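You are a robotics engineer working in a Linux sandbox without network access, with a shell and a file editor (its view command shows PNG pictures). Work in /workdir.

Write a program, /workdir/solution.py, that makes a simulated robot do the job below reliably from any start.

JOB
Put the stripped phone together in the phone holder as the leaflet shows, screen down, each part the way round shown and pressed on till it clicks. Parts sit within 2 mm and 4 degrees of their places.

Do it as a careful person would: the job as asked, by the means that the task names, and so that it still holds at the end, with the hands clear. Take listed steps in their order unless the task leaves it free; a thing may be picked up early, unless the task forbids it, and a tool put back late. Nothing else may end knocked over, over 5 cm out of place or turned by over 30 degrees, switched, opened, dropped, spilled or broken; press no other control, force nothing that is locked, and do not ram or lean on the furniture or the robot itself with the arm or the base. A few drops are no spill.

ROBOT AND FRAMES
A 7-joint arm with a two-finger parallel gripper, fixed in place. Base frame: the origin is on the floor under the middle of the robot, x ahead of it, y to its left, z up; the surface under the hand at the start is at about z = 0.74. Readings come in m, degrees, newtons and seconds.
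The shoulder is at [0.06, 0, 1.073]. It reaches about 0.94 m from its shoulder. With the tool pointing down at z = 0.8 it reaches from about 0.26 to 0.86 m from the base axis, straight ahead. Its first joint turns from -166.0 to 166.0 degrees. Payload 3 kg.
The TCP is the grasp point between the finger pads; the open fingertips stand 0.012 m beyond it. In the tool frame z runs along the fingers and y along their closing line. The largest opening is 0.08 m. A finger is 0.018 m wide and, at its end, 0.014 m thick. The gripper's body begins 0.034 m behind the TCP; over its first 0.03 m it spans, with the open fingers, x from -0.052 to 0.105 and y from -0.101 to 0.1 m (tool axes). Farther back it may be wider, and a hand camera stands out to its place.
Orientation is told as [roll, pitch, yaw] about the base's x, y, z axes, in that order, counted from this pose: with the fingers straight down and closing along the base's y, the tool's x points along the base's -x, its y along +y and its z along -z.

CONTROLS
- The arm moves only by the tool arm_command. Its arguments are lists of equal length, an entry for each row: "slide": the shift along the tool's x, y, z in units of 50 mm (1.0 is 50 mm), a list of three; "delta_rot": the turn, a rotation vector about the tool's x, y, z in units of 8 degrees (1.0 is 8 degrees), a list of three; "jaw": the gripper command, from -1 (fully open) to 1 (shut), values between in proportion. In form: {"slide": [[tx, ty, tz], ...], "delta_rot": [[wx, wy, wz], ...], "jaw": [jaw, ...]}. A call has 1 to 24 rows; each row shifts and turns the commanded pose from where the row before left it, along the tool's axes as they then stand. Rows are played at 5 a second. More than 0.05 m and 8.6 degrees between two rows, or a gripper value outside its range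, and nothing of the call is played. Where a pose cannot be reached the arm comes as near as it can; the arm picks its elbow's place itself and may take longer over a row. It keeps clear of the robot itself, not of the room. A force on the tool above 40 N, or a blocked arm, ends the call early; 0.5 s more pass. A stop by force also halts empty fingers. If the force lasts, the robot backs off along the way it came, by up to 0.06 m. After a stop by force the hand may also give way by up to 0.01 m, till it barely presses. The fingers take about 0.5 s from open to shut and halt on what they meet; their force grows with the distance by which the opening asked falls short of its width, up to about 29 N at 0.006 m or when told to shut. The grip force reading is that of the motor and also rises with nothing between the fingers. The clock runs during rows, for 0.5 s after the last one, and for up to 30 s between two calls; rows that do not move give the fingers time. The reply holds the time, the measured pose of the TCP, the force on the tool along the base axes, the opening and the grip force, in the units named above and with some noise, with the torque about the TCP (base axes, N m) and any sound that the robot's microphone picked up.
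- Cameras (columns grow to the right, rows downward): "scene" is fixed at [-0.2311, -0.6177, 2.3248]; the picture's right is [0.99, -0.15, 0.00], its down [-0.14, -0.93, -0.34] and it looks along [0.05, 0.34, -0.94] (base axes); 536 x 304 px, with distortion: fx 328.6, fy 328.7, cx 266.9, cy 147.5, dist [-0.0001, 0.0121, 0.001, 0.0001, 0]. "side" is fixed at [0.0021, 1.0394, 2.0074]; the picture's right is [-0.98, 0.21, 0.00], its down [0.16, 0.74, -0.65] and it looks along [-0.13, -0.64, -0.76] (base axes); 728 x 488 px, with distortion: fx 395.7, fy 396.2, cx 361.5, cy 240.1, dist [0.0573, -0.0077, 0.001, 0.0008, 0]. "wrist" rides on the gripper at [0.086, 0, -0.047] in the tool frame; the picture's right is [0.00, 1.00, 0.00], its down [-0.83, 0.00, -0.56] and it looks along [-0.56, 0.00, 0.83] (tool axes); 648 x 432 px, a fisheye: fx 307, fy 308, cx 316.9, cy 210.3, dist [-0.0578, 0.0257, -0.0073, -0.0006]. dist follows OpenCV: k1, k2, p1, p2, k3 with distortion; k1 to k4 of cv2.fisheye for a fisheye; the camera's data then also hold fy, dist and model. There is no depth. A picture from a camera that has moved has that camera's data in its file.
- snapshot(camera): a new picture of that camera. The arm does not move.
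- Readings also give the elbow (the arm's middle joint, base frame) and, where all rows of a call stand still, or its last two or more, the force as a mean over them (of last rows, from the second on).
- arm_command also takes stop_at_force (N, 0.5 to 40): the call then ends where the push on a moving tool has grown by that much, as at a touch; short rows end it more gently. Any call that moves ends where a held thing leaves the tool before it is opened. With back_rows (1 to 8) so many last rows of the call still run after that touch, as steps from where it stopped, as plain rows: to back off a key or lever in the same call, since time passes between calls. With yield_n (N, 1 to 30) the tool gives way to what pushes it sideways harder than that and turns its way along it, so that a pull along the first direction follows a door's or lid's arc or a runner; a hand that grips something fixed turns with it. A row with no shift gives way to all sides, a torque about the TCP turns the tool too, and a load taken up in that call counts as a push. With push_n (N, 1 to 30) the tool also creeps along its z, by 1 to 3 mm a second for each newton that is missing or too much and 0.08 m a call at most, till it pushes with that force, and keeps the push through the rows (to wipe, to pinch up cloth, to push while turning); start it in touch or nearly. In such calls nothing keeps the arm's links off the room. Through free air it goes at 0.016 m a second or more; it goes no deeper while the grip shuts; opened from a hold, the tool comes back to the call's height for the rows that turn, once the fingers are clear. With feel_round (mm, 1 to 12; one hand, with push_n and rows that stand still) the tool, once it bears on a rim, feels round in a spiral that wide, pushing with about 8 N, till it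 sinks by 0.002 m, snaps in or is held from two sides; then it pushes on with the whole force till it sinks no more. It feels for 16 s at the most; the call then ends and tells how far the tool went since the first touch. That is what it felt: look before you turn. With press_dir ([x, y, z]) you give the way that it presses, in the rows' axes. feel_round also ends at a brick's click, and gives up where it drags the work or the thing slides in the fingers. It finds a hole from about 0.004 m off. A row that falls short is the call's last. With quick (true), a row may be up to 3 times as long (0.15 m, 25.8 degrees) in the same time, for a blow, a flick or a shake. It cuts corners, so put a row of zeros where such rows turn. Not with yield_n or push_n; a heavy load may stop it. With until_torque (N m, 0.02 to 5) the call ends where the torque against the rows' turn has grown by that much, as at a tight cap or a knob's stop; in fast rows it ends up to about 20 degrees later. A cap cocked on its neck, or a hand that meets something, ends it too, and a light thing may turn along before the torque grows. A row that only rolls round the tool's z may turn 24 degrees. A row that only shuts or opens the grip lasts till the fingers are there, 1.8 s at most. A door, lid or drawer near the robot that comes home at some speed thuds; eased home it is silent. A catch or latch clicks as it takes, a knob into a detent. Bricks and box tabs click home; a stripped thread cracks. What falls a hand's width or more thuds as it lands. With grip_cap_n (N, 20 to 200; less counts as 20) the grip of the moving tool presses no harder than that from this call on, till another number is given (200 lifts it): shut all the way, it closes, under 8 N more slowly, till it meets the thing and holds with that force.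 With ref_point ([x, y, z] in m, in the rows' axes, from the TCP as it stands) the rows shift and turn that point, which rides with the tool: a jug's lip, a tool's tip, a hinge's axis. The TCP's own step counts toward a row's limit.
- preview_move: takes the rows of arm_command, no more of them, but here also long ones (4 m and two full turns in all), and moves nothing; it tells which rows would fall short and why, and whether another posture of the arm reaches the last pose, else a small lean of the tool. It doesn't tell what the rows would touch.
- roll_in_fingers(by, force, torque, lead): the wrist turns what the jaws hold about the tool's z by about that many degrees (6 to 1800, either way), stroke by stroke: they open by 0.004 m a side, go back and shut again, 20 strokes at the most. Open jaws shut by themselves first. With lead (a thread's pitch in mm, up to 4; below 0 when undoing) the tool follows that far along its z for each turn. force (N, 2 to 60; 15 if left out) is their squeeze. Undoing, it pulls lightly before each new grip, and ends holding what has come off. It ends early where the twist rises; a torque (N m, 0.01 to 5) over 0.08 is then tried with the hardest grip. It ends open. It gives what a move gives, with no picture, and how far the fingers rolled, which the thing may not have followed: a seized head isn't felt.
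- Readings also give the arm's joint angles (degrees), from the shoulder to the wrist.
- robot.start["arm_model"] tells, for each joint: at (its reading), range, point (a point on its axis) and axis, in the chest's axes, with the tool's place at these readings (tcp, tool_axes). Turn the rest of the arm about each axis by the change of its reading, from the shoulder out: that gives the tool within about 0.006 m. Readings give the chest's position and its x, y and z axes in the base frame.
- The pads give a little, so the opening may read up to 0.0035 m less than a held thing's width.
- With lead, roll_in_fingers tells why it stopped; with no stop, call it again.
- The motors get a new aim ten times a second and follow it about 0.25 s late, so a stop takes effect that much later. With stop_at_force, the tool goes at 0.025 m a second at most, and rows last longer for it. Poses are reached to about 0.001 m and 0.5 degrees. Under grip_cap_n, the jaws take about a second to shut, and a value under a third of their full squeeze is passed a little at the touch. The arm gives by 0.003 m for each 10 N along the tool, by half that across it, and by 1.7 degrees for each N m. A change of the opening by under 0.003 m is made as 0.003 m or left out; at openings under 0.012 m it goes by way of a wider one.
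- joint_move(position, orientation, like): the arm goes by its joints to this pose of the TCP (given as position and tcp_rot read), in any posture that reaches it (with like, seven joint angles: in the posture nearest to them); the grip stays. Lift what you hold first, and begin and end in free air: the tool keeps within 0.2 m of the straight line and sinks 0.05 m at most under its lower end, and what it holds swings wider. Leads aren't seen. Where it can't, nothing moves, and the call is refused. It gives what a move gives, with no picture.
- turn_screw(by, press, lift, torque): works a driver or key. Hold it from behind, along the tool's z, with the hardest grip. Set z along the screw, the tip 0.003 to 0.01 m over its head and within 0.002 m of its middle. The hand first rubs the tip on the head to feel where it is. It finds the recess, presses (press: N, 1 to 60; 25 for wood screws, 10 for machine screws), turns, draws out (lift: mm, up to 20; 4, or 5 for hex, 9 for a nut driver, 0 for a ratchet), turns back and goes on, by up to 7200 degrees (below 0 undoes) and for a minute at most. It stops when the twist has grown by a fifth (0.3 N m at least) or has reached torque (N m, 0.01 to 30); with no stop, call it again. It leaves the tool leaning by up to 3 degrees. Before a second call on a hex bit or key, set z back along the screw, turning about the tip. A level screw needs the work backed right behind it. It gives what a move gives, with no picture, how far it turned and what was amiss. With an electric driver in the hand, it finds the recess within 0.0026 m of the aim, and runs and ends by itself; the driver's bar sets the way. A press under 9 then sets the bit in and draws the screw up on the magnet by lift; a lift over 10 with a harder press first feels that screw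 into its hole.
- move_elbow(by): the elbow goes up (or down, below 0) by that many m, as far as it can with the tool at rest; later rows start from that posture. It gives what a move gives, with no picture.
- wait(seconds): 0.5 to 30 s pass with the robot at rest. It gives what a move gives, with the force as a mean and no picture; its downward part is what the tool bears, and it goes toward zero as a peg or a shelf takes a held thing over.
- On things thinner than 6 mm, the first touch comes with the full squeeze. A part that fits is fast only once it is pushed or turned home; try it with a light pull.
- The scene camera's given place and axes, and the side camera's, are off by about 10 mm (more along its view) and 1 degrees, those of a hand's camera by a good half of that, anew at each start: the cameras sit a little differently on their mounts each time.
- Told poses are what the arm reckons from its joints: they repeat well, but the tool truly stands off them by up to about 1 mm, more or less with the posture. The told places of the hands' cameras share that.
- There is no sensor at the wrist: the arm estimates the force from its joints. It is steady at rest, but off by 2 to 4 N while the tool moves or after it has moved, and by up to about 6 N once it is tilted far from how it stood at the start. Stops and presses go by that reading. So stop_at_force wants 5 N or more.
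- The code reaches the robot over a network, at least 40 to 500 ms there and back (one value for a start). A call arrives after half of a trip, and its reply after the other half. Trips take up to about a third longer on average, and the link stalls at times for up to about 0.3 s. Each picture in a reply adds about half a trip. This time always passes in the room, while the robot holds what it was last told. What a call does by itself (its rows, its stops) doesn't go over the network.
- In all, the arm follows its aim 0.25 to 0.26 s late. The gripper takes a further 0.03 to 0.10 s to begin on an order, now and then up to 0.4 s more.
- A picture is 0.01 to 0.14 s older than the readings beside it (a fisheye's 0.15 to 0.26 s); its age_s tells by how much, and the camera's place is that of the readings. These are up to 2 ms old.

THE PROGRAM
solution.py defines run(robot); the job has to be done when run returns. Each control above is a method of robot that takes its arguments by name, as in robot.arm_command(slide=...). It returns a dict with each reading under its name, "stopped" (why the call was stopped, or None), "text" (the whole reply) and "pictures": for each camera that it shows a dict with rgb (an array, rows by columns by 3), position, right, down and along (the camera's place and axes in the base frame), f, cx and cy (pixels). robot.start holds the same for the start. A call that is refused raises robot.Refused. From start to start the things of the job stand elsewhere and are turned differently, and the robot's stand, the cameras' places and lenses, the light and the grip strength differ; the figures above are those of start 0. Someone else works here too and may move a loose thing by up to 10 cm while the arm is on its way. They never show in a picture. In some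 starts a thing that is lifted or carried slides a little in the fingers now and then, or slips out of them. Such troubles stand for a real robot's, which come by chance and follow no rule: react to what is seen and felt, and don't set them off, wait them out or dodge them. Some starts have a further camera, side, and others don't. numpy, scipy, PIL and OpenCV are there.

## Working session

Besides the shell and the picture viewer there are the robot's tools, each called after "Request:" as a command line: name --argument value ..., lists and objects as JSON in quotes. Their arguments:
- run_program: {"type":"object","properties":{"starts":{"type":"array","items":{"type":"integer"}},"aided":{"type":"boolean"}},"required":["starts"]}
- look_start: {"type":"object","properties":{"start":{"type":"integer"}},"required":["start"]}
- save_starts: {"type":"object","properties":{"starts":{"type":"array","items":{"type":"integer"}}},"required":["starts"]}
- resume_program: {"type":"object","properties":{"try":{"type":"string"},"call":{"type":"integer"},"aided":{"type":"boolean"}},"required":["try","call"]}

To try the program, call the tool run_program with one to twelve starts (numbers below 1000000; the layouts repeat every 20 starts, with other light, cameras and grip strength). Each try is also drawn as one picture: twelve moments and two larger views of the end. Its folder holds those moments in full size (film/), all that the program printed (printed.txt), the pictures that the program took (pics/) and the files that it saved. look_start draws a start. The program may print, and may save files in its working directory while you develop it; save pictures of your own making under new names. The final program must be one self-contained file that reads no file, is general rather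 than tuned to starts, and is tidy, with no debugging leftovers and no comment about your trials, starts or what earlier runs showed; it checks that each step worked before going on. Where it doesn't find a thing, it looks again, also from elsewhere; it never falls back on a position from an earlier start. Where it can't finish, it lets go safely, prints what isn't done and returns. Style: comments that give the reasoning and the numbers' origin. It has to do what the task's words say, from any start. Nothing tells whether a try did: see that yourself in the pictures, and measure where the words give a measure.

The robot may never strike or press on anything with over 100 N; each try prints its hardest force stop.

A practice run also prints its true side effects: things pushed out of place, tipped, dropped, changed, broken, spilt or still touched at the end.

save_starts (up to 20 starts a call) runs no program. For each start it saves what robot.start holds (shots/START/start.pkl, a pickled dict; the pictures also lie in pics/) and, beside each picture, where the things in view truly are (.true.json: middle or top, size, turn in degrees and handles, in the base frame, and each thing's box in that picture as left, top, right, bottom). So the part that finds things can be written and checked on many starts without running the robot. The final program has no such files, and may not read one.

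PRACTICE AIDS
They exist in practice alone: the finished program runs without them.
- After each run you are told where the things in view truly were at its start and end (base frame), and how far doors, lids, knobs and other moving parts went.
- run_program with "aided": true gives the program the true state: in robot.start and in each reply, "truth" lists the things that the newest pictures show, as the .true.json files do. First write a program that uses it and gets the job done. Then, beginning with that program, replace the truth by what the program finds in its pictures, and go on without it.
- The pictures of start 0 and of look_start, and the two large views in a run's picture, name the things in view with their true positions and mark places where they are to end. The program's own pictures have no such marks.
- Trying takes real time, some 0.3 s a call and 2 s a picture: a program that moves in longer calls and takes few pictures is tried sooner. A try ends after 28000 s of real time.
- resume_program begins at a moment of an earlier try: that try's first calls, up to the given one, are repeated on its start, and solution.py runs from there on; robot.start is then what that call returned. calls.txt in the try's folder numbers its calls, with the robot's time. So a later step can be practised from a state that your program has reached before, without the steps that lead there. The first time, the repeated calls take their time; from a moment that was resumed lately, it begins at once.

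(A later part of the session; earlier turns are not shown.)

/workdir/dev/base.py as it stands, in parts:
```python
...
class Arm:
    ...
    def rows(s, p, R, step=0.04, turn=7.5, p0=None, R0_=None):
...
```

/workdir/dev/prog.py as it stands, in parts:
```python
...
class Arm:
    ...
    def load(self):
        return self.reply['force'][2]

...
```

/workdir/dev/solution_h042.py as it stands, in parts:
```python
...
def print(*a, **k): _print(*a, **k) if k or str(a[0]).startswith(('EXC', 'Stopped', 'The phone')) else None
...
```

Request:
run_program --starts '[512,513,514,515,516,517,518,519,520,521,522,523]' --aided false

```text
start 512: the program ran to its end; ended at 956 s after 557 calls; force stops 0; side effects: none; picture: runs/052_start512/film.png
truly, at the start (base frame, m): phone frame middle [0.602, 0.16, 0.754], turned -23.0 degrees; coin motor middle [0.19, 0.46, 0.753], turned -37.0 degrees; grilled earpiece middle [0.224, 0.435, 0.753], turned -37.0 degrees; headphone module middle [0.257, 0.409, 0.753], turned -37.0 degrees; phone main board middle [0.254, 0.514, 0.753], turned -37.0 degrees; square camera middle [0.29, 0.384, 0.754], turned -37.0 degrees; narrow charging board middle [0.322, 0.463, 0.753], turned -37.0 degrees; inner cover middle [0.314, 0.584, 0.753], turned -37.0 degrees; long loudspeaker middle [0.378, 0.536, 0.754], turned -37.0 degrees; flat battery middle [0.638, 0.244, 0.754], turned -23.0 degrees; phone back shell middle [0.675, 0.329, 0.755], turned -23.0 degrees; small parts rest middle [0.296, 0.495, 0.748], turned -37.0 degrees; charging lead middle [0.119, 0.593, 0.742]; small plug middle [0.224, 0.628, 0.744], turned -45.0 degrees
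truly, at the end (base frame, m): phone frame middle [0.505, 0.384, 0.76], turned -45.0 degrees; phone main board middle [0.483, 0.405, 0.762], turned -45.0 degrees; square camera middle [0.479, 0.41, 0.765], turned -45.0 degrees; narrow charging board middle [0.542, 0.347, 0.763], turned -45.0 degrees; inner cover middle [0.478, 0.411, 0.765], turned -45.0 degrees; long loudspeaker middle [0.542, 0.347, 0.764], turned -45.0 degrees; flat battery middle [0.515, 0.373, 0.763], turned -45.0 degrees; phone back shell middle [0.505, 0.384, 0.764], turned -45.0 degrees; large parts rest middle [0.638, 0.244, 0.749], turned -23.0 degrees; phone leaflet middle [0.732, 0.546, 0.873], turned -45.0 degrees; small parts rest middle [0.296, 0.495, 0.748], turned -37.0 degrees; small plug middle [0.224, 0.628, 0.744], turned -45.0 degrees; worn thumb stick middle [0.844, 0.144, 0.753], turned -45.0 degrees; blue phone middle [0.294, 0.761, 0.769], turned -45.0 degrees
headphone module: it has to be taken anew
The phone is put together.

start 513: the program ran to its end; ended at 1075 s after 633 calls; force stops 0; side effects: none; picture: runs/052_start513/film.png
truly, at the start (base frame, m): phone frame middle [0.493, 0.348, 0.754], turned -68.0 degrees; coin motor middle [0.181, 0.707, 0.753], turned -48.0 degrees; grilled earpiece middle [0.209, 0.675, 0.753], turned -48.0 degrees; headphone module middle [0.237, 0.644, 0.753], turned -48.0 degrees; phone main board middle [0.254, 0.748, 0.753], turned -48.0 degrees; square camera middle [0.265, 0.613, 0.754], turned -48.0 degrees; narrow charging board middle [0.311, 0.685, 0.753], turned -48.0 degrees; inner cover middle [0.325, 0.806, 0.753], turned -48.0 degrees; long loudspeaker middle [0.379, 0.747, 0.754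], turned -48.0 degrees; flat battery middle [0.579, 0.383, 0.754], turned -68.0 degrees; phone back shell middle [0.664, 0.417, 0.755], turned -68.0 degrees; small parts rest middle [0.291, 0.722, 0.748], turned -48.0 degrees; charging lead middle [0.084, 0.77, 0.742]; small plug middle [0.189, 0.805, 0.744], turned -45.0 degrees; large plug middle [0.119, 0.876, 0.744], turned -45.0 degrees
truly, at the end (base frame, m): phone frame middle [0.469, 0.561, 0.76], turned -45.0 degrees; phone main board middle [0.448, 0.582, 0.762], turned -45.0 degrees; square camera middle [0.443, 0.586, 0.765], turned -45.0 degrees; inner cover middle [0.442, 0.588, 0.765], turned -44.0 degrees; long loudspeaker middle [0.506, 0.524, 0.764], turned -45.0 degrees; flat battery middle [0.48, 0.55, 0.763], turned -45.0 degrees; phone back shell middle [0.469, 0.561, 0.764], turned -45.0 degrees; large parts rest middle [0.579, 0.383, 0.749], turned -68.0 degrees; small parts rest middle [0.291, 0.722, 0.748], turned -48.0 degrees; phone leaflet middle [0.716, 0.743, 0.873], turned -41.0 degrees; small plug middle [0.189, 0.805, 0.744], turned -45.0 degrees; worn thumb stick middle [0.808, 0.321, 0.753], turned -45.0 degrees; blue phone middle [0.258, 0.938, 0.769], turned -45.0 degrees
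inner cover: it has to be taken anew
loudspeaker: it has to be taken anew
The phone is put together.

start 514: the program ran to its end; ended at 911 s after 582 calls; force stops 0; side effects: none; picture: runs/052_start514/film.png
truly, at the start (base frame, m): phone frame middle [0.632, 0.117, 0.754], turned -39.0 degrees; coin motor middle [0.223, 0.466, 0.753], turned -53.0 degrees; grilled earpiece middle [0.248, 0.432, 0.753], turned -53.0 degrees; headphone module middle [0.274, 0.399, 0.753], turned -53.0 degrees; phone main board middle [0.299, 0.501, 0.753], turned -53.0 degrees; square camera middle [0.299, 0.365, 0.754], turned -53.0 degrees; narrow charging board middle [0.351, 0.433, 0.753], turned -53.0 degrees; inner cover middle [0.375, 0.553, 0.753], turned -53.0 degrees; long loudspeaker middle [0.424, 0.489, 0.754], turned -53.0 degrees; flat battery middle [0.69, 0.188, 0.754], turned -39.0 degrees; phone back shell middle [0.749, 0.259, 0.755], turned -39.0 degrees
truly, at the end (base frame, m): phone frame middle [0.54, 0.349, 0.76], turned -45.0 degrees; phone main board middle [0.519, 0.37, 0.762], turned -44.0 degrees; square camera middle [0.514, 0.374, 0.765], turned -47.0 degrees; narrow charging board middle [0.577, 0.312, 0.763], turned -46.0 degrees; inner cover middle [0.513, 0.376, 0.765], turned -45.0 degrees; long loudspeaker middle [0.577, 0.311, 0.764], turned -45.0 degrees; flat battery middle [0.551, 0.338, 0.763], turned -45.0 degrees; phone back shell middle [0.54, 0.349, 0.764], turned -45.0 degrees; large parts rest middle [0.69, 0.188, 0.749], turned -39.0 degrees; small parts rest middle [0.334, 0.471, 0.748], turned -53.0 degrees; phone leaflet middle [0.788, 0.514, 0.873], turned -57.0 degrees; small plug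 middle [0.26, 0.592, 0.744], turned -45.0 degrees; blue phone middle [0.329, 0.726, 0.769], turned -45.0 degrees
headphone module: it has to be taken anew
The phone is put together.

start 515: the program ran to its end; ended at 885 s after 509 calls; force stops 0; side effects: none; picture: runs/052_start515/film.png
truly, at the start (base frame, m): phone frame middle [0.392, 0.213, 0.754], turned -63.0 degrees; coin motor middle [0.089, 0.563, 0.753], turned -50.0 degrees; grilled earpiece middle [0.116, 0.531, 0.753], turned -50.0 degrees; headphone module middle [0.143, 0.499, 0.753], turned -50.0 degrees; phone main board middle [0.163, 0.603, 0.753], turned -50.0 degrees; square camera middle [0.17, 0.467, 0.754], turned -50.0 degrees; narrow charging board middle [0.218, 0.538, 0.753], turned -50.0 degrees; inner cover middle [0.236, 0.658, 0.753], turned -50.0 degrees; long loudspeaker middle [0.288, 0.597, 0.754], turned -50.0 degrees; flat battery middle [0.474, 0.255, 0.754], turned -63.0 degrees; phone back shell middle [0.556, 0.297, 0.755], turned -63.0 degrees; small parts rest middle [0.199, 0.575, 0.748], turned -50.0 degrees; phone leaflet middle [0.537, 0.606, 0.873], turned -44.0 degrees; small plug middle [0.048, 0.663, 0.744], turned -45.0 degrees; large parts rest middle [0.474, 0.255, 0.749], turned -63.0 degrees
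truly, at the end (base frame, m): phone frame middle [0.327, 0.42, 0.76], turned -45.0 degrees; phone main board middle [0.306, 0.441, 0.762], turned -44.0 degrees; square camera middle [0.302, 0.445, 0.765], turned -45.0 degrees; narrow charging board middle [0.364, 0.383, 0.763], turned -45.0 degrees; inner cover middle [0.301, 0.447, 0.765], turned -45.0 degrees; long loudspeaker middle [0.365, 0.382, 0.764], turned -45.0 degrees; flat battery middle [0.338, 0.409, 0.763], turned -45.0 degrees; phone back shell middle [0.327, 0.42, 0.764], turned -45.0 degrees; small parts rest middle [0.199, 0.575, 0.748], turned -50.0 degrees; large parts rest middle [0.474, 0.255, 0.749], turned -63.0 degrees; phone leaflet middle [0.537, 0.606, 0.873], turned -44.0 degrees; small plug middle [0.048, 0.663, 0.744], turned -45.0 degrees; worn thumb stick middle [0.667, 0.179, 0.753], turned -45.0 degrees; blue phone middle [0.117, 0.796, 0.769], turned -45.0 degrees
The phone is put together.

start 516: the program ran to its end; ended at 914 s after 537 calls; force stops 0; side effects: none; picture: runs/052_start516/film.png
truly, at the start (base frame, m): phone frame middle [0.523, 0.208, 0.754], turned -40.0 degrees; coin motor middle [0.169, 0.602, 0.753], turned -53.0 degrees; grilled earpiece middle [0.194, 0.568, 0.753], turned -53.0 degrees; headphone module middle [0.219, 0.535, 0.753], turned -53.0 degrees; phone main board middle [0.245, 0.637, 0.753], turned -53.0 degrees; square camera middle [0.245, 0.501, 0.754], turned -53.0 degrees; narrow charging board middle [0.296, 0.569, 0.753], turned -53.0 degrees; inner cover middle [0.321, 0.688, 0.753], turned -53.0 degrees; long loudspeaker middle [0.37, 0.624, 0.754], turned -53.0 degrees; flat battery middle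 [0.582, 0.279, 0.754], turned -40.0 degrees; phone back shell middle [0.642, 0.349, 0.755], turned -40.0 degrees; small parts rest middle [0.28, 0.607, 0.748], turned -53.0 degrees; large parts rest middle [0.582, 0.279, 0.749], turned -40.0 degrees; small plug middle [0.154, 0.699, 0.744], turned -45.0 degrees; phone leaflet middle [0.67, 0.652, 0.873], turned -33.0 degrees
truly, at the end (base frame, m): phone frame middle [0.433, 0.455, 0.76], turned -45.0 degrees; phone main board middle [0.412, 0.476, 0.762], turned -45.0 degrees; square camera middle [0.408, 0.481, 0.765], turned -47.0 degrees; inner cover middle [0.407, 0.482, 0.765], turned -45.0 degrees; long loudspeaker middle [0.471, 0.418, 0.764], turned -45.0 degrees; flat battery middle [0.444, 0.444, 0.763], turned -45.0 degrees; phone back shell middle [0.433, 0.455, 0.764], turned -45.0 degrees; small parts rest middle [0.28, 0.607, 0.748], turned -53.0 degrees; large parts rest middle [0.582, 0.279, 0.749], turned -40.0 degrees; phone leaflet middle [0.67, 0.652, 0.873], turned -33.0 degrees; small plug middle [0.154, 0.699, 0.744], turned -45.0 degrees; worn thumb stick middle [0.773, 0.215, 0.753], turned -45.0 degrees; blue phone middle [0.223, 0.832, 0.769], turned -45.0 degrees
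The phone is put together.

start 517: the program ran to its end; ended at 1021 s after 604 calls; force stops 0; side effects: none; picture: runs/052_start517/film.png
truly, at the start (base frame, m): phone frame middle [0.488, 0.357, 0.754], turned -71.0 degrees; coin motor middle [0.193, 0.703, 0.753], turned -46.0 degrees; grilled earpiece middle [0.223, 0.673, 0.753], turned -46.0 degrees; headphone module middle [0.252, 0.643, 0.753], turned -46.0 degrees; phone main board middle [0.265, 0.747, 0.753], turned -46.0 degrees; square camera middle [0.281, 0.613, 0.754], turned -46.0 degrees; narrow charging board middle [0.324, 0.687, 0.753], turned -46.0 degrees; inner cover middle [0.334, 0.808, 0.753], turned -46.0 degrees; long loudspeaker middle [0.39, 0.751, 0.754], turned -46.0 degrees; flat battery middle [0.575, 0.387, 0.754], turned -71.0 degrees; phone back shell middle [0.662, 0.417, 0.755], turned -71.0 degrees; charging lead middle [0.084, 0.77, 0.742]; small parts rest middle [0.303, 0.722, 0.748], turned -46.0 degrees; small plug middle [0.189, 0.805, 0.744], turned -45.0 degrees
truly, at the end (base frame, m): phone frame middle [0.469, 0.561, 0.76], turned -45.0 degrees; phone main board middle [0.448, 0.582, 0.762], turned -46.0 degrees; square camera middle [0.443, 0.587, 0.764], turned -46.0 degrees; narrow charging board middle [0.506, 0.524, 0.763], turned -45.0 degrees; inner cover middle [0.442, 0.588, 0.765], turned -45.0 degrees; long loudspeaker middle [0.506, 0.524, 0.764], turned -45.0 degrees; flat battery middle [0.48, 0.55, 0.763], turned -45.0 degrees; phone back shell middle [0.469, 0.561, 0.764], turned -45.0 degrees; large parts rest middle [0.575, 0.387, 0.749], turned -71.0 degrees; small parts rest middle [0.303, 0.722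, 0.748], turned -46.0 degrees; phone leaflet middle [0.662, 0.764, 0.873], turned -50.0 degrees; small plug middle [0.189, 0.805, 0.744], turned -45.0 degrees; worn thumb stick middle [0.808, 0.32, 0.753], turned -45.0 degrees; blue phone middle [0.259, 0.938, 0.769], turned -45.0 degrees
inner cover: it has to be taken anew
loudspeaker: it has to be taken anew
The phone is put together.

start 518: the program ran to its end; ended at 841 s after 504 calls; force stops 0; side effects: none; picture: runs/052_start518/film.png
truly, at the start (base frame, m): phone frame middle [0.607, 0.298, 0.754], turned -45.0 degrees; coin motor middle [0.205, 0.576, 0.753], turned -39.0 degrees; grilled earpiece middle [0.238, 0.55, 0.753], turned -39.0 degrees; headphone module middle [0.27, 0.524, 0.753], turned -39.0 degrees; phone main board middle [0.27, 0.629, 0.753], turned -39.0 degrees; square camera middle [0.303, 0.497, 0.754], turned -39.0 degrees; narrow charging board middle [0.336, 0.576, 0.753], turned -39.0 degrees; inner cover middle [0.331, 0.698, 0.753], turned -39.0 degrees; long loudspeaker middle [0.394, 0.647, 0.754], turned -39.0 degrees; flat battery middle [0.671, 0.363, 0.754], turned -45.0 degrees; phone back shell middle [0.736, 0.429, 0.755], turned -45.0 degrees; small parts rest middle [0.311, 0.609, 0.748], turned -39.0 degrees; large parts rest middle [0.671, 0.363, 0.749], turned -45.0 degrees
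truly, at the end (base frame, m): phone frame middle [0.505, 0.526, 0.76], turned -45.0 degrees; phone main board middle [0.483, 0.547, 0.762], turned -45.0 degrees; square camera middle [0.479, 0.551, 0.765], turned -45.0 degrees; narrow charging board middle [0.542, 0.488, 0.763], turned -45.0 degrees; inner cover middle [0.478, 0.552, 0.765], turned -45.0 degrees; long loudspeaker middle [0.542, 0.488, 0.764], turned -45.0 degrees; flat battery middle [0.515, 0.515, 0.763], turned -45.0 degrees; phone back shell middle [0.505, 0.526, 0.764], turned -45.0 degrees; small parts rest middle [0.311, 0.609, 0.748], turned -39.0 degrees; large parts rest middle [0.671, 0.363, 0.749], turned -45.0 degrees; phone leaflet middle [0.646, 0.798, 0.873], turned -60.0 degrees; small plug middle [0.225, 0.769, 0.744], turned -45.0 degrees; worn thumb stick middle [0.844, 0.285, 0.753], turned -45.0 degrees; blue phone middle [0.294, 0.902, 0.769], turned -45.0 degrees
The phone is put together.

start 519: the program ran to its end; ended at 926 s after 514 calls; force stops 0; side effects: none; picture: runs/052_start519/film.png
truly, at the start (base frame, m): phone frame middle [0.612, 0.197, 0.754], turned -37.0 degrees; coin motor middle [0.292, 0.561, 0.753], turned -56.0 degrees; grilled earpiece middle [0.315, 0.526, 0.753], turned -56.0 degrees; headphone module middle [0.338, 0.491, 0.753], turned -56.0 degrees; phone main board middle [0.37, 0.592, 0.753], turned -56.0 degrees; square camera middle [0.362, 0.456, 0.754], turned -56.0 degrees; narrow charging board middle [0.417, 0.521, 0.753], turned -56.0 degrees; inner cover middle [0.449, 0.639, 0.753], turned -56.0 degrees; long loudspeaker middle [0.494, 0.572, 0.754], turned -56.0 degrees; flat battery middle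 [0.667, 0.271, 0.754], turned -37.0 degrees; phone back shell middle [0.721, 0.345, 0.755], turned -37.0 degrees; large parts rest middle [0.667, 0.271, 0.749], turned -37.0 degrees; small parts rest middle [0.403, 0.56, 0.748], turned -56.0 degrees
truly, at the end (base frame, m): phone frame middle [0.54, 0.42, 0.76], turned -45.0 degrees; phone main board middle [0.519, 0.441, 0.762], turned -45.0 degrees; square camera middle [0.514, 0.445, 0.764], turned -46.0 degrees; narrow charging board middle [0.577, 0.382, 0.763], turned -45.0 degrees; inner cover middle [0.513, 0.446, 0.765], turned -45.0 degrees; long loudspeaker middle [0.577, 0.382, 0.764], turned -45.0 degrees; flat battery middle [0.551, 0.409, 0.763], turned -45.0 degrees; phone back shell middle [0.54, 0.42, 0.764], turned -45.0 degrees; large parts rest middle [0.667, 0.271, 0.749], turned -37.0 degrees; small parts rest middle [0.403, 0.56, 0.748], turned -56.0 degrees; phone leaflet middle [0.704, 0.69, 0.873], turned -57.0 degrees; small plug middle [0.26, 0.663, 0.744], turned -45.0 degrees; worn thumb stick middle [0.879, 0.179, 0.753], turned -45.0 degrees; blue phone middle [0.33, 0.796, 0.769], turned -45.0 degrees
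The phone is put together.

start 520: the program ran to its end; ended at 922 s after 563 calls; force stops 0; side effects: none; picture: runs/052_start520/film.png
truly, at the start (base frame, m): phone frame middle [0.456, -0.368, 0.754], turned -65.0 degrees; coin motor middle [0.449, 0.208, 0.753], turned -88.0 degrees; grilled earpiece middle [0.451, 0.166, 0.753], turned -88.0 degrees; headphone module middle [0.452, 0.124, 0.753], turned -88.0 degrees; phone main board middle [0.532, 0.193, 0.753], turned -88.0 degrees; square camera middle [0.454, 0.082, 0.754], turned -88.0 degrees; narrow charging board middle [0.535, 0.108, 0.753], turned -88.0 degrees; inner cover middle [0.624, 0.191, 0.753], turned -88.0 degrees; long loudspeaker middle [0.627, 0.111, 0.754], turned -88.0 degrees; flat battery middle [0.539, -0.329, 0.754], turned -65.0 degrees; phone back shell middle [0.622, -0.29, 0.755], turned -65.0 degrees; small parts rest middle [0.543, 0.148, 0.748], turned -88.0 degrees; small plug middle [0.553, 0.285, 0.744], turned -90.0 degrees; charging lead middle [0.454, 0.335, 0.742]; large plug middle [0.554, 0.385, 0.744], turned -90.0 degrees; blue phone middle [0.696, 0.33, 0.769], turned -90.0 degrees
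truly, at the end (base frame, m): phone frame middle [0.578, -0.085, 0.76], turned -90.0 degrees; phone main board middle [0.578, -0.055, 0.762], turned -90.0 degrees; square camera middle [0.578, -0.049, 0.765], turned -90.0 degrees; narrow charging board middle [0.578, -0.138, 0.763], turned -90.0 degrees; inner cover middle [0.578, -0.047, 0.765], turned -90.0 degrees; long loudspeaker middle [0.578, -0.138, 0.764], turned -90.0 degrees; flat battery middle [0.578, -0.101, 0.763], turned -90.0 degrees; phone back shell middle [0.578, -0.085, 0.764], turned -90.0 degrees; phone leaflet middle [0.849, -0.094, 0.873], turned -93.0 degrees; small parts rest middle [0.543, 0.148, 0.748], turned -88.0 degrees; large parts rest middle [0.539, -0.329, 0.749], turned -65.0 degrees; small plug middle [0.553, 0.285, 0.744], turned -90.0 degrees; worn thumb stick middle [0.648, -0.495, 0.753], turned -90.0 degrees; blue phone middle [0.696, 0.33, 0.769], turned -90.0 degrees
camera: it has to be taken anew
The phone is put together.

start 521: the program ran to its end; ended at 885 s after 508 calls; force stops 0; side effects: none; picture: runs/052_start521/film.png
truly, at the start (base frame, m): phone frame middle [0.553, 0.176, 0.754], turned -36.0 degrees; phone main board middle [0.273, 0.617, 0.753], turned -50.0 degrees; narrow charging board middle [0.328, 0.551, 0.753], turned -50.0 degrees; inner cover middle [0.347, 0.672, 0.753], turned -50.0 degrees; long loudspeaker middle [0.398, 0.61, 0.754], turned -50.0 degrees; flat battery middle [0.607, 0.25, 0.754], turned -36.0 degrees; phone back shell middle [0.662, 0.324, 0.755], turned -36.0 degrees; large parts rest middle [0.607, 0.25, 0.749], turned -36.0 degrees; worn thumb stick middle [0.808, 0.179, 0.753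], turned -45.0 degrees
truly, at the end (base frame, m): phone frame middle [0.469, 0.42, 0.76], turned -45.0 degrees; phone main board middle [0.448, 0.441, 0.762], turned -45.0 degrees; square camera middle [0.443, 0.445, 0.765], turned -46.0 degrees; narrow charging board middle [0.506, 0.382, 0.763], turned -45.0 degrees; inner cover middle [0.442, 0.446, 0.765], turned -45.0 degrees; long loudspeaker middle [0.507, 0.382, 0.764], turned -46.0 degrees; flat battery middle [0.48, 0.409, 0.763], turned -45.0 degrees; phone back shell middle [0.469, 0.42, 0.764], turned -45.0 degrees; large parts rest middle [0.607, 0.25, 0.749], turned -36.0 degrees; small parts rest middle [0.31, 0.588, 0.748], turned -50.0 degrees; phone leaflet middle [0.733, 0.58, 0.873], turned -58.0 degrees; small plug middle [0.189, 0.663, 0.744], turned -45.0 degrees; worn thumb stick middle [0.808, 0.179, 0.753], turned -45.0 degrees; blue phone middle [0.259, 0.796, 0.769], turned -45.0 degrees
The phone is put together.

start 522: the program ran to its end; ended at 835 s after 465 calls; force stops 0; side effects: none; picture: runs/052_start522/film.png
truly, at the start (base frame, m): phone frame middle [0.503, 0.145, 0.754], turned -65.0 degrees; coin motor middle [0.171, 0.481, 0.753], turned -35.0 degrees; grilled earpiece middle [0.206, 0.457, 0.753], turned -35.0 degrees; headphone module middle [0.241, 0.434, 0.753], turned -35.0 degrees; phone main board middle [0.233, 0.538, 0.753], turned -35.0 degrees; square camera middle [0.275, 0.41, 0.754], turned -35.0 degrees; narrow charging board middle [0.303, 0.49, 0.753], turned -35.0 degrees; inner cover middle [0.289, 0.612, 0.753], turned -35.0 degrees; long loudspeaker middle [0.355, 0.566, 0.754], turned -35.0 degrees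; flat battery middle [0.587, 0.183, 0.754], turned -65.0 degrees; phone back shell middle [0.67, 0.222, 0.755], turned -65.0 degrees; large parts rest middle [0.587, 0.183, 0.749], turned -65.0 degrees; phone leaflet middle [0.67, 0.53, 0.873], turned -36.0 degrees
truly, at the end (base frame, m): phone frame middle [0.434, 0.384, 0.76], turned -45.0 degrees; phone main board middle [0.412, 0.406, 0.762], turned -45.0 degrees; square camera middle [0.408, 0.41, 0.765], turned -46.0 degrees; narrow charging board middle [0.471, 0.347, 0.763], turned -45.0 degrees; inner cover middle [0.407, 0.411, 0.765], turned -45.0 degrees; long loudspeaker middle [0.471, 0.347, 0.764], turned -45.0 degrees; flat battery middle [0.444, 0.373, 0.763], turned -45.0 degrees; phone back shell middle [0.434, 0.384, 0.764], turned -45.0 degrees; small parts rest middle [0.275, 0.521, 0.748], turned -35.0 degrees; phone leaflet middle [0.67, 0.53, 0.873], turned -36.0 degrees; large parts rest middle [0.587, 0.183, 0.749], turned -65.0 degrees; small plug middle [0.154, 0.628, 0.744], turned -45.0 degrees; worn thumb stick middle [0.773, 0.144, 0.753], turned -45.0 degrees; blue phone middle [0.223, 0.761, 0.769], turned -45.0 degrees
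The phone is put together.

start 523: the program ran to its end; ended at 828 s after 504 calls; force stops 0; side effects: none; picture: runs/052_start523/film.png
truly, at the start (base frame, m): phone frame middle [0.57, 0.145, 0.754], turned -44.0 degrees; coin motor middle [0.235, 0.478, 0.753], turned -35.0 degrees; grilled earpiece middle [0.269, 0.454, 0.753], turned -35.0 degrees; headphone module middle [0.304, 0.43, 0.753], turned -35.0 degrees; phone main board middle [0.297, 0.535, 0.753], turned -35.0 degrees; square camera middle [0.338, 0.406, 0.754], turned -35.0 degrees; narrow charging board middle [0.366, 0.486, 0.753], turned -35.0 degrees; inner cover middle [0.353, 0.608, 0.753], turned -35.0 degrees; long loudspeaker middle [0.419, 0.561, 0.754], turned -35.0 degrees; flat battery middle [0.634, 0.211, 0.754], turned -44.0 degrees; phone back shell middle [0.698, 0.276, 0.755], turned -44.0 degrees; large parts rest middle [0.634, 0.211, 0.749], turned -44.0 degrees
truly, at the end (base frame, m): phone frame middle [0.505, 0.384, 0.76], turned -45.0 degrees; phone main board middle [0.483, 0.405, 0.762], turned -45.0 degrees; square camera middle [0.479, 0.409, 0.765], turned -45.0 degrees; narrow charging board middle [0.542, 0.347, 0.763], turned -45.0 degrees; inner cover middle [0.478, 0.411, 0.765], turned -45.0 degrees; long loudspeaker middle [0.542, 0.346, 0.764], turned -45.0 degrees; flat battery middle [0.516, 0.373, 0.763], turned -45.0 degrees; phone back shell middle [0.505, 0.384, 0.764], turned -45.0 degrees; small parts rest middle [0.339, 0.517, 0.748], turned -35.0 degrees; large parts rest middle [0.634, 0.211, 0.749], turned -44.0 degrees; phone leaflet middle [0.727, 0.522, 0.873], turned -44.0 degrees; small plug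 middle [0.225, 0.628, 0.744], turned -45.0 degrees; worn thumb stick middle [0.844, 0.144, 0.753], turned -45.0 degrees; blue phone middle [0.294, 0.761, 0.769], turned -45.0 degrees
The phone is put together.
```

View /workdir/runs/052_start513/film.png

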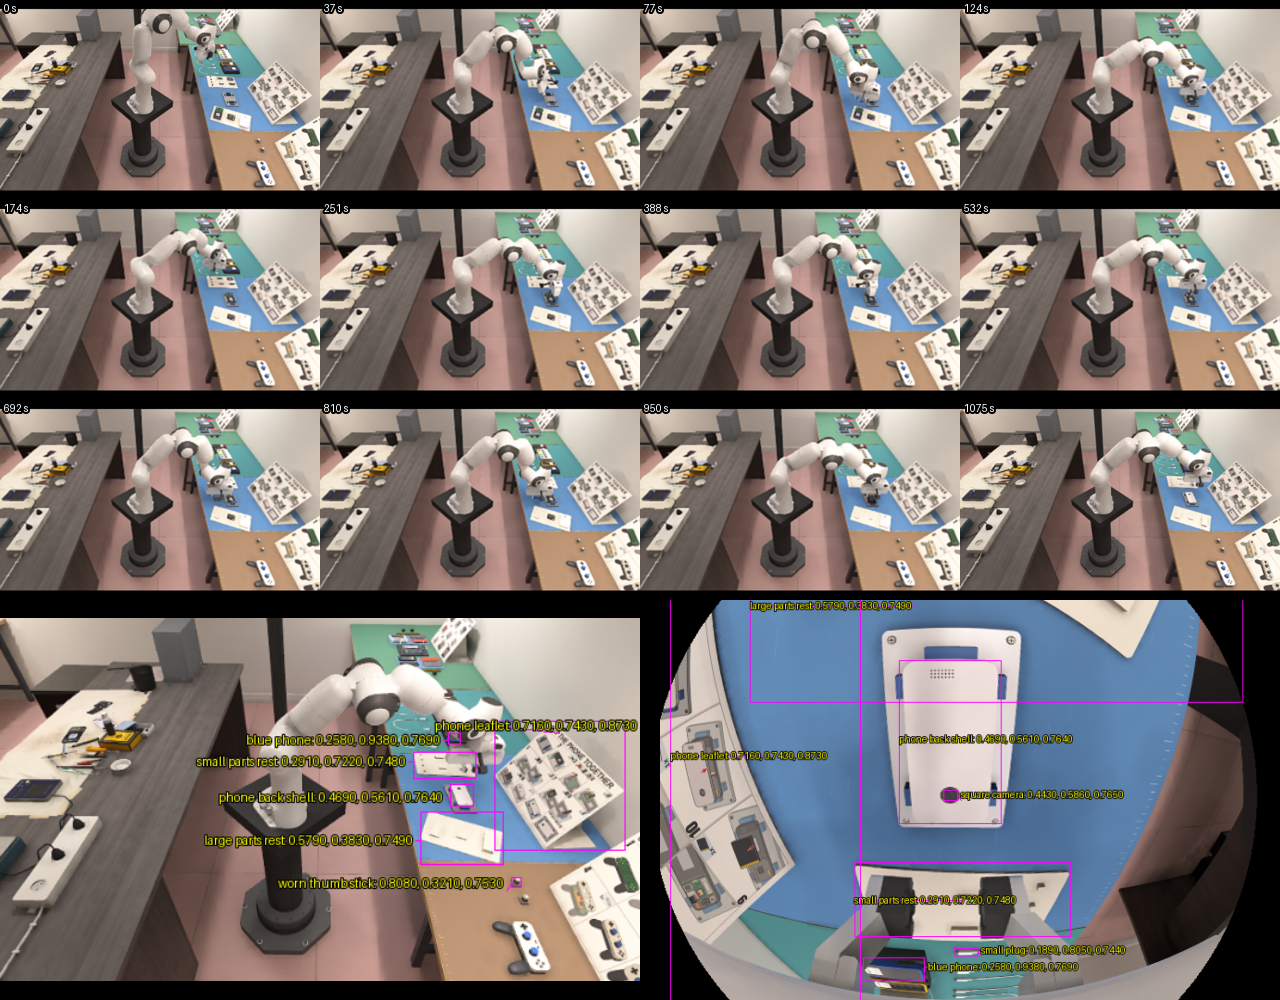

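```bash
cd /workdir && ls runs/052_start513 runs/052_start513/film && ls runs/052_start513/pics | wc -l && ls runs/052_start513/pics | tail -8; for d in runs/052_*; do echo $d $(ls $d/pics/*.png | wc -l); done
```

```text
runs/052_start513:
calls.txt
film
film.png
pics
printed.txt
solution.py

runs/052_start513/film:
00_0s.png
01_37s.png
02_77s.png
03_124s.png
04_174s.png
05_251s.png
06_388s.png
07_532s.png
08_692s.png
09_810s.png
10_950s.png
11_1075s.png
174
650_wrist.json
650_wrist.png
658_wrist.json
658_wrist.png
662_wrist.json
662_wrist.png
670_wrist.json
670_wrist.png
runs/052_start512 82
runs/052_start513 87
runs/052_start514 82
runs/052_start515 76
runs/052_start516 78
runs/052_start517 85
runs/052_start518 74
runs/052_start519 80
runs/052_start520 84
runs/052_start521 77
runs/052_start522 74
runs/052_start523 77
```

```bash
cd /workdir && cat runs/052_start513/pics/650_wrist.json | head -c 900; echo; cat > dev/inner.py <<'EOF'
# inner.py RUN start:x,y,yaw ... : top-down views of the frame from the program's own pictures
import sys,glob,json,numpy as np,cv2
run=sys.argv[1]; rows=[]
def rect(f,c,yaw,S=3.2,W=150,H=76):
    j=json.load(open(f[:-4]+'.json')); im=cv2.imread(f)
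    R=np.column_stack([j[k] for k in('right','down','along')]); p=np.array(j['position'])*1000
    u,v=np.meshgrid((np.arange(int(W*S))/S-W/2),(H/2-np.arange(int(H*S))/S))
    a=np.radians(yaw); P=np.stack([c[0]+u*np.cos(a)-v*np.sin(a),c[1]+u*np.sin(a)+v*np.cos(a),u*0+763],-1)
    q=(P-p)@R; r=np.hypot(q[...,0],q[...,1]); t=np.arctan2(r,q[...,2]); k=j['dist']
    td=t*(1+k[0]*t**2+k[1]*t**4+k[2]*t**6+k[3]*t**8)
    x=j['cx']+j['f']*td*q[...,0]/r; y=j['cy']+j.get('fy',j['f'])*td*q[...,1]/r
    return cv2.remap(im,x.astype('f4'),y.astype('f4'),cv2.INTER_CUBIC)
for a in sys.argv[2:]:
    s,v=a.split(':'); x,y,yaw=map(float,v.split(','))
    fs=sorted(glob.glob('runs/%s_start%s/pics/*_wrist.png'%(run,s)),key=lambda f:int(f.split('/')[-1].split('_')[0]))
    ev=[]
    for f in fs:
        j=json.load(open(f[:-4]+'.json')); p=np.array(j['position'])*1000
        R=np.column_stack([j[k] for k in('right','down','along')])
        tcp=p+R@np.array([0,0.83*86-0.56*47,0.56*86+0.83*47])
        d=tcp[:2]-(x,y); a_=np.radians(yaw); l=np.array([d@[np.cos(a_),np.sin(a_)],d@[-np.sin(a_),np.cos(a_)]])
        if abs(l[0])<75 and abs(l[1])<40 and tcp[2]<812: ev.append((f,l,tcp[2]))
    print(s,' '.join('%s(%.0f,%.0f,%.0f)'%(f.split('/')[-1][:3],*l,z) for f,l,z in ev))
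EOF
python dev/inner.py 052 512:505,384,-45 513:469,561,-45 520:578,-85,-90
```

```text
{"position": [0.6963, 0.3377, 0.8385], "right": [-0.9274, -0.3741, 0.0023], "down": [-0.3075, 0.766, 0.5645], "along": [-0.213, 0.5228, -0.8254], "f": 307.0, "cx": 316.9, "cy": 210.3, "fy": 308.0, "dist": [-0.0578, 0.0257, -0.0073, -0.0006], "model": "fisheye", "age_s": 0.204}
512 076(-2,-0,787) 088(-2,-0,768) 185(-54,18,793) 198(-54,17,775) 242(-54,-0,792) 249(-54,0,775) 284(-54,-16,794) 298(-53,-16,775) 327(-32,1,794) 335(-32,0,776) 369(-38,-1,795) 377(-37,-0,777) 419(52,-1,793) 428(52,-0,776) 462(-38,-0,796) 472(-38,0,777) 502(52,-1,795) 511(52,0,776) 545(15,0,796) 553(14,-1,776) 582(0,-0,793) 592(-1,-0,775)
513 078(-0,-0,788) 091(-1,-0,768) 153(-54,17,793) 160(-54,17,775) 204(-53,-0,793) 211(-53,-0,775) 247(-53,-18,792) 256(-53,-17,775) 286(-30,-0,794) 297(-31,-1,776) 329(-36,-1,796) 338(-37,-1,777) 380(52,-0,793) 396(52,-1,776) 473(-39,-2,796) 483(-39,0,778) 568(52,-1,796) 584(53,0,776) 616(15,-1,796) 632(15,0,777) 662(-1,0,794) 670(-1,-0,775)
520 079(-2,1,788) 096(-2,-0,769) 151(-54,17,794) 162(-54,17,775) 199(-54,1,794) 217(-53,1,775) 255(-53,-15,793) 262(-53,-16,775) 291(-32,-1,793) 306(-32,0,775) 381(-38,-1,795) 392(-37,-0,777) 430(52,-0,793) 440(52,0,775) 468(-39,-1,795) 476(-39,0,777) 507(52,-1,796) 518(52,0,777) 547(14,1,796) 557(15,0,777) 589(-0,-0,793) 599(-1,0,774)
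```

```bash
cd /workdir && cat >> dev/inner.py <<'EOF'
    pick=[[e for e in ev if e[1][0]<-45 and e[1][1]<-10][-1],[e for e in ev if e[1][0]>45][0],[e for e in ev if 8<e[1][0]<22][-2]]
    t=np.hstack([rect(e[0],(x,y),yaw,S=2.2) for e in pick]); cv2.putText(t,s,(4,16),0,0.6,(0,255,255),2); rows.append(t)
if len(rows)%2: rows.append(rows[0]*0)
cv2.imwrite('/tmp/inner.png',np.vstack([np.hstack(rows[i:i+2]) for i in range(0,len(rows),2)]))
EOF
python dev/inner.py 052 512:505,384,-45 513:469,561,-45 514:540,349,-45 515:327,420,-45 516:433,455,-45 517:469,561,-45 518:505,526,-45 519:540,420,-45 520:578,-85,-90 521:469,420,-45 522:434,384,-45 523:505,384,-45 >/dev/null
```

```text
(no output)
```

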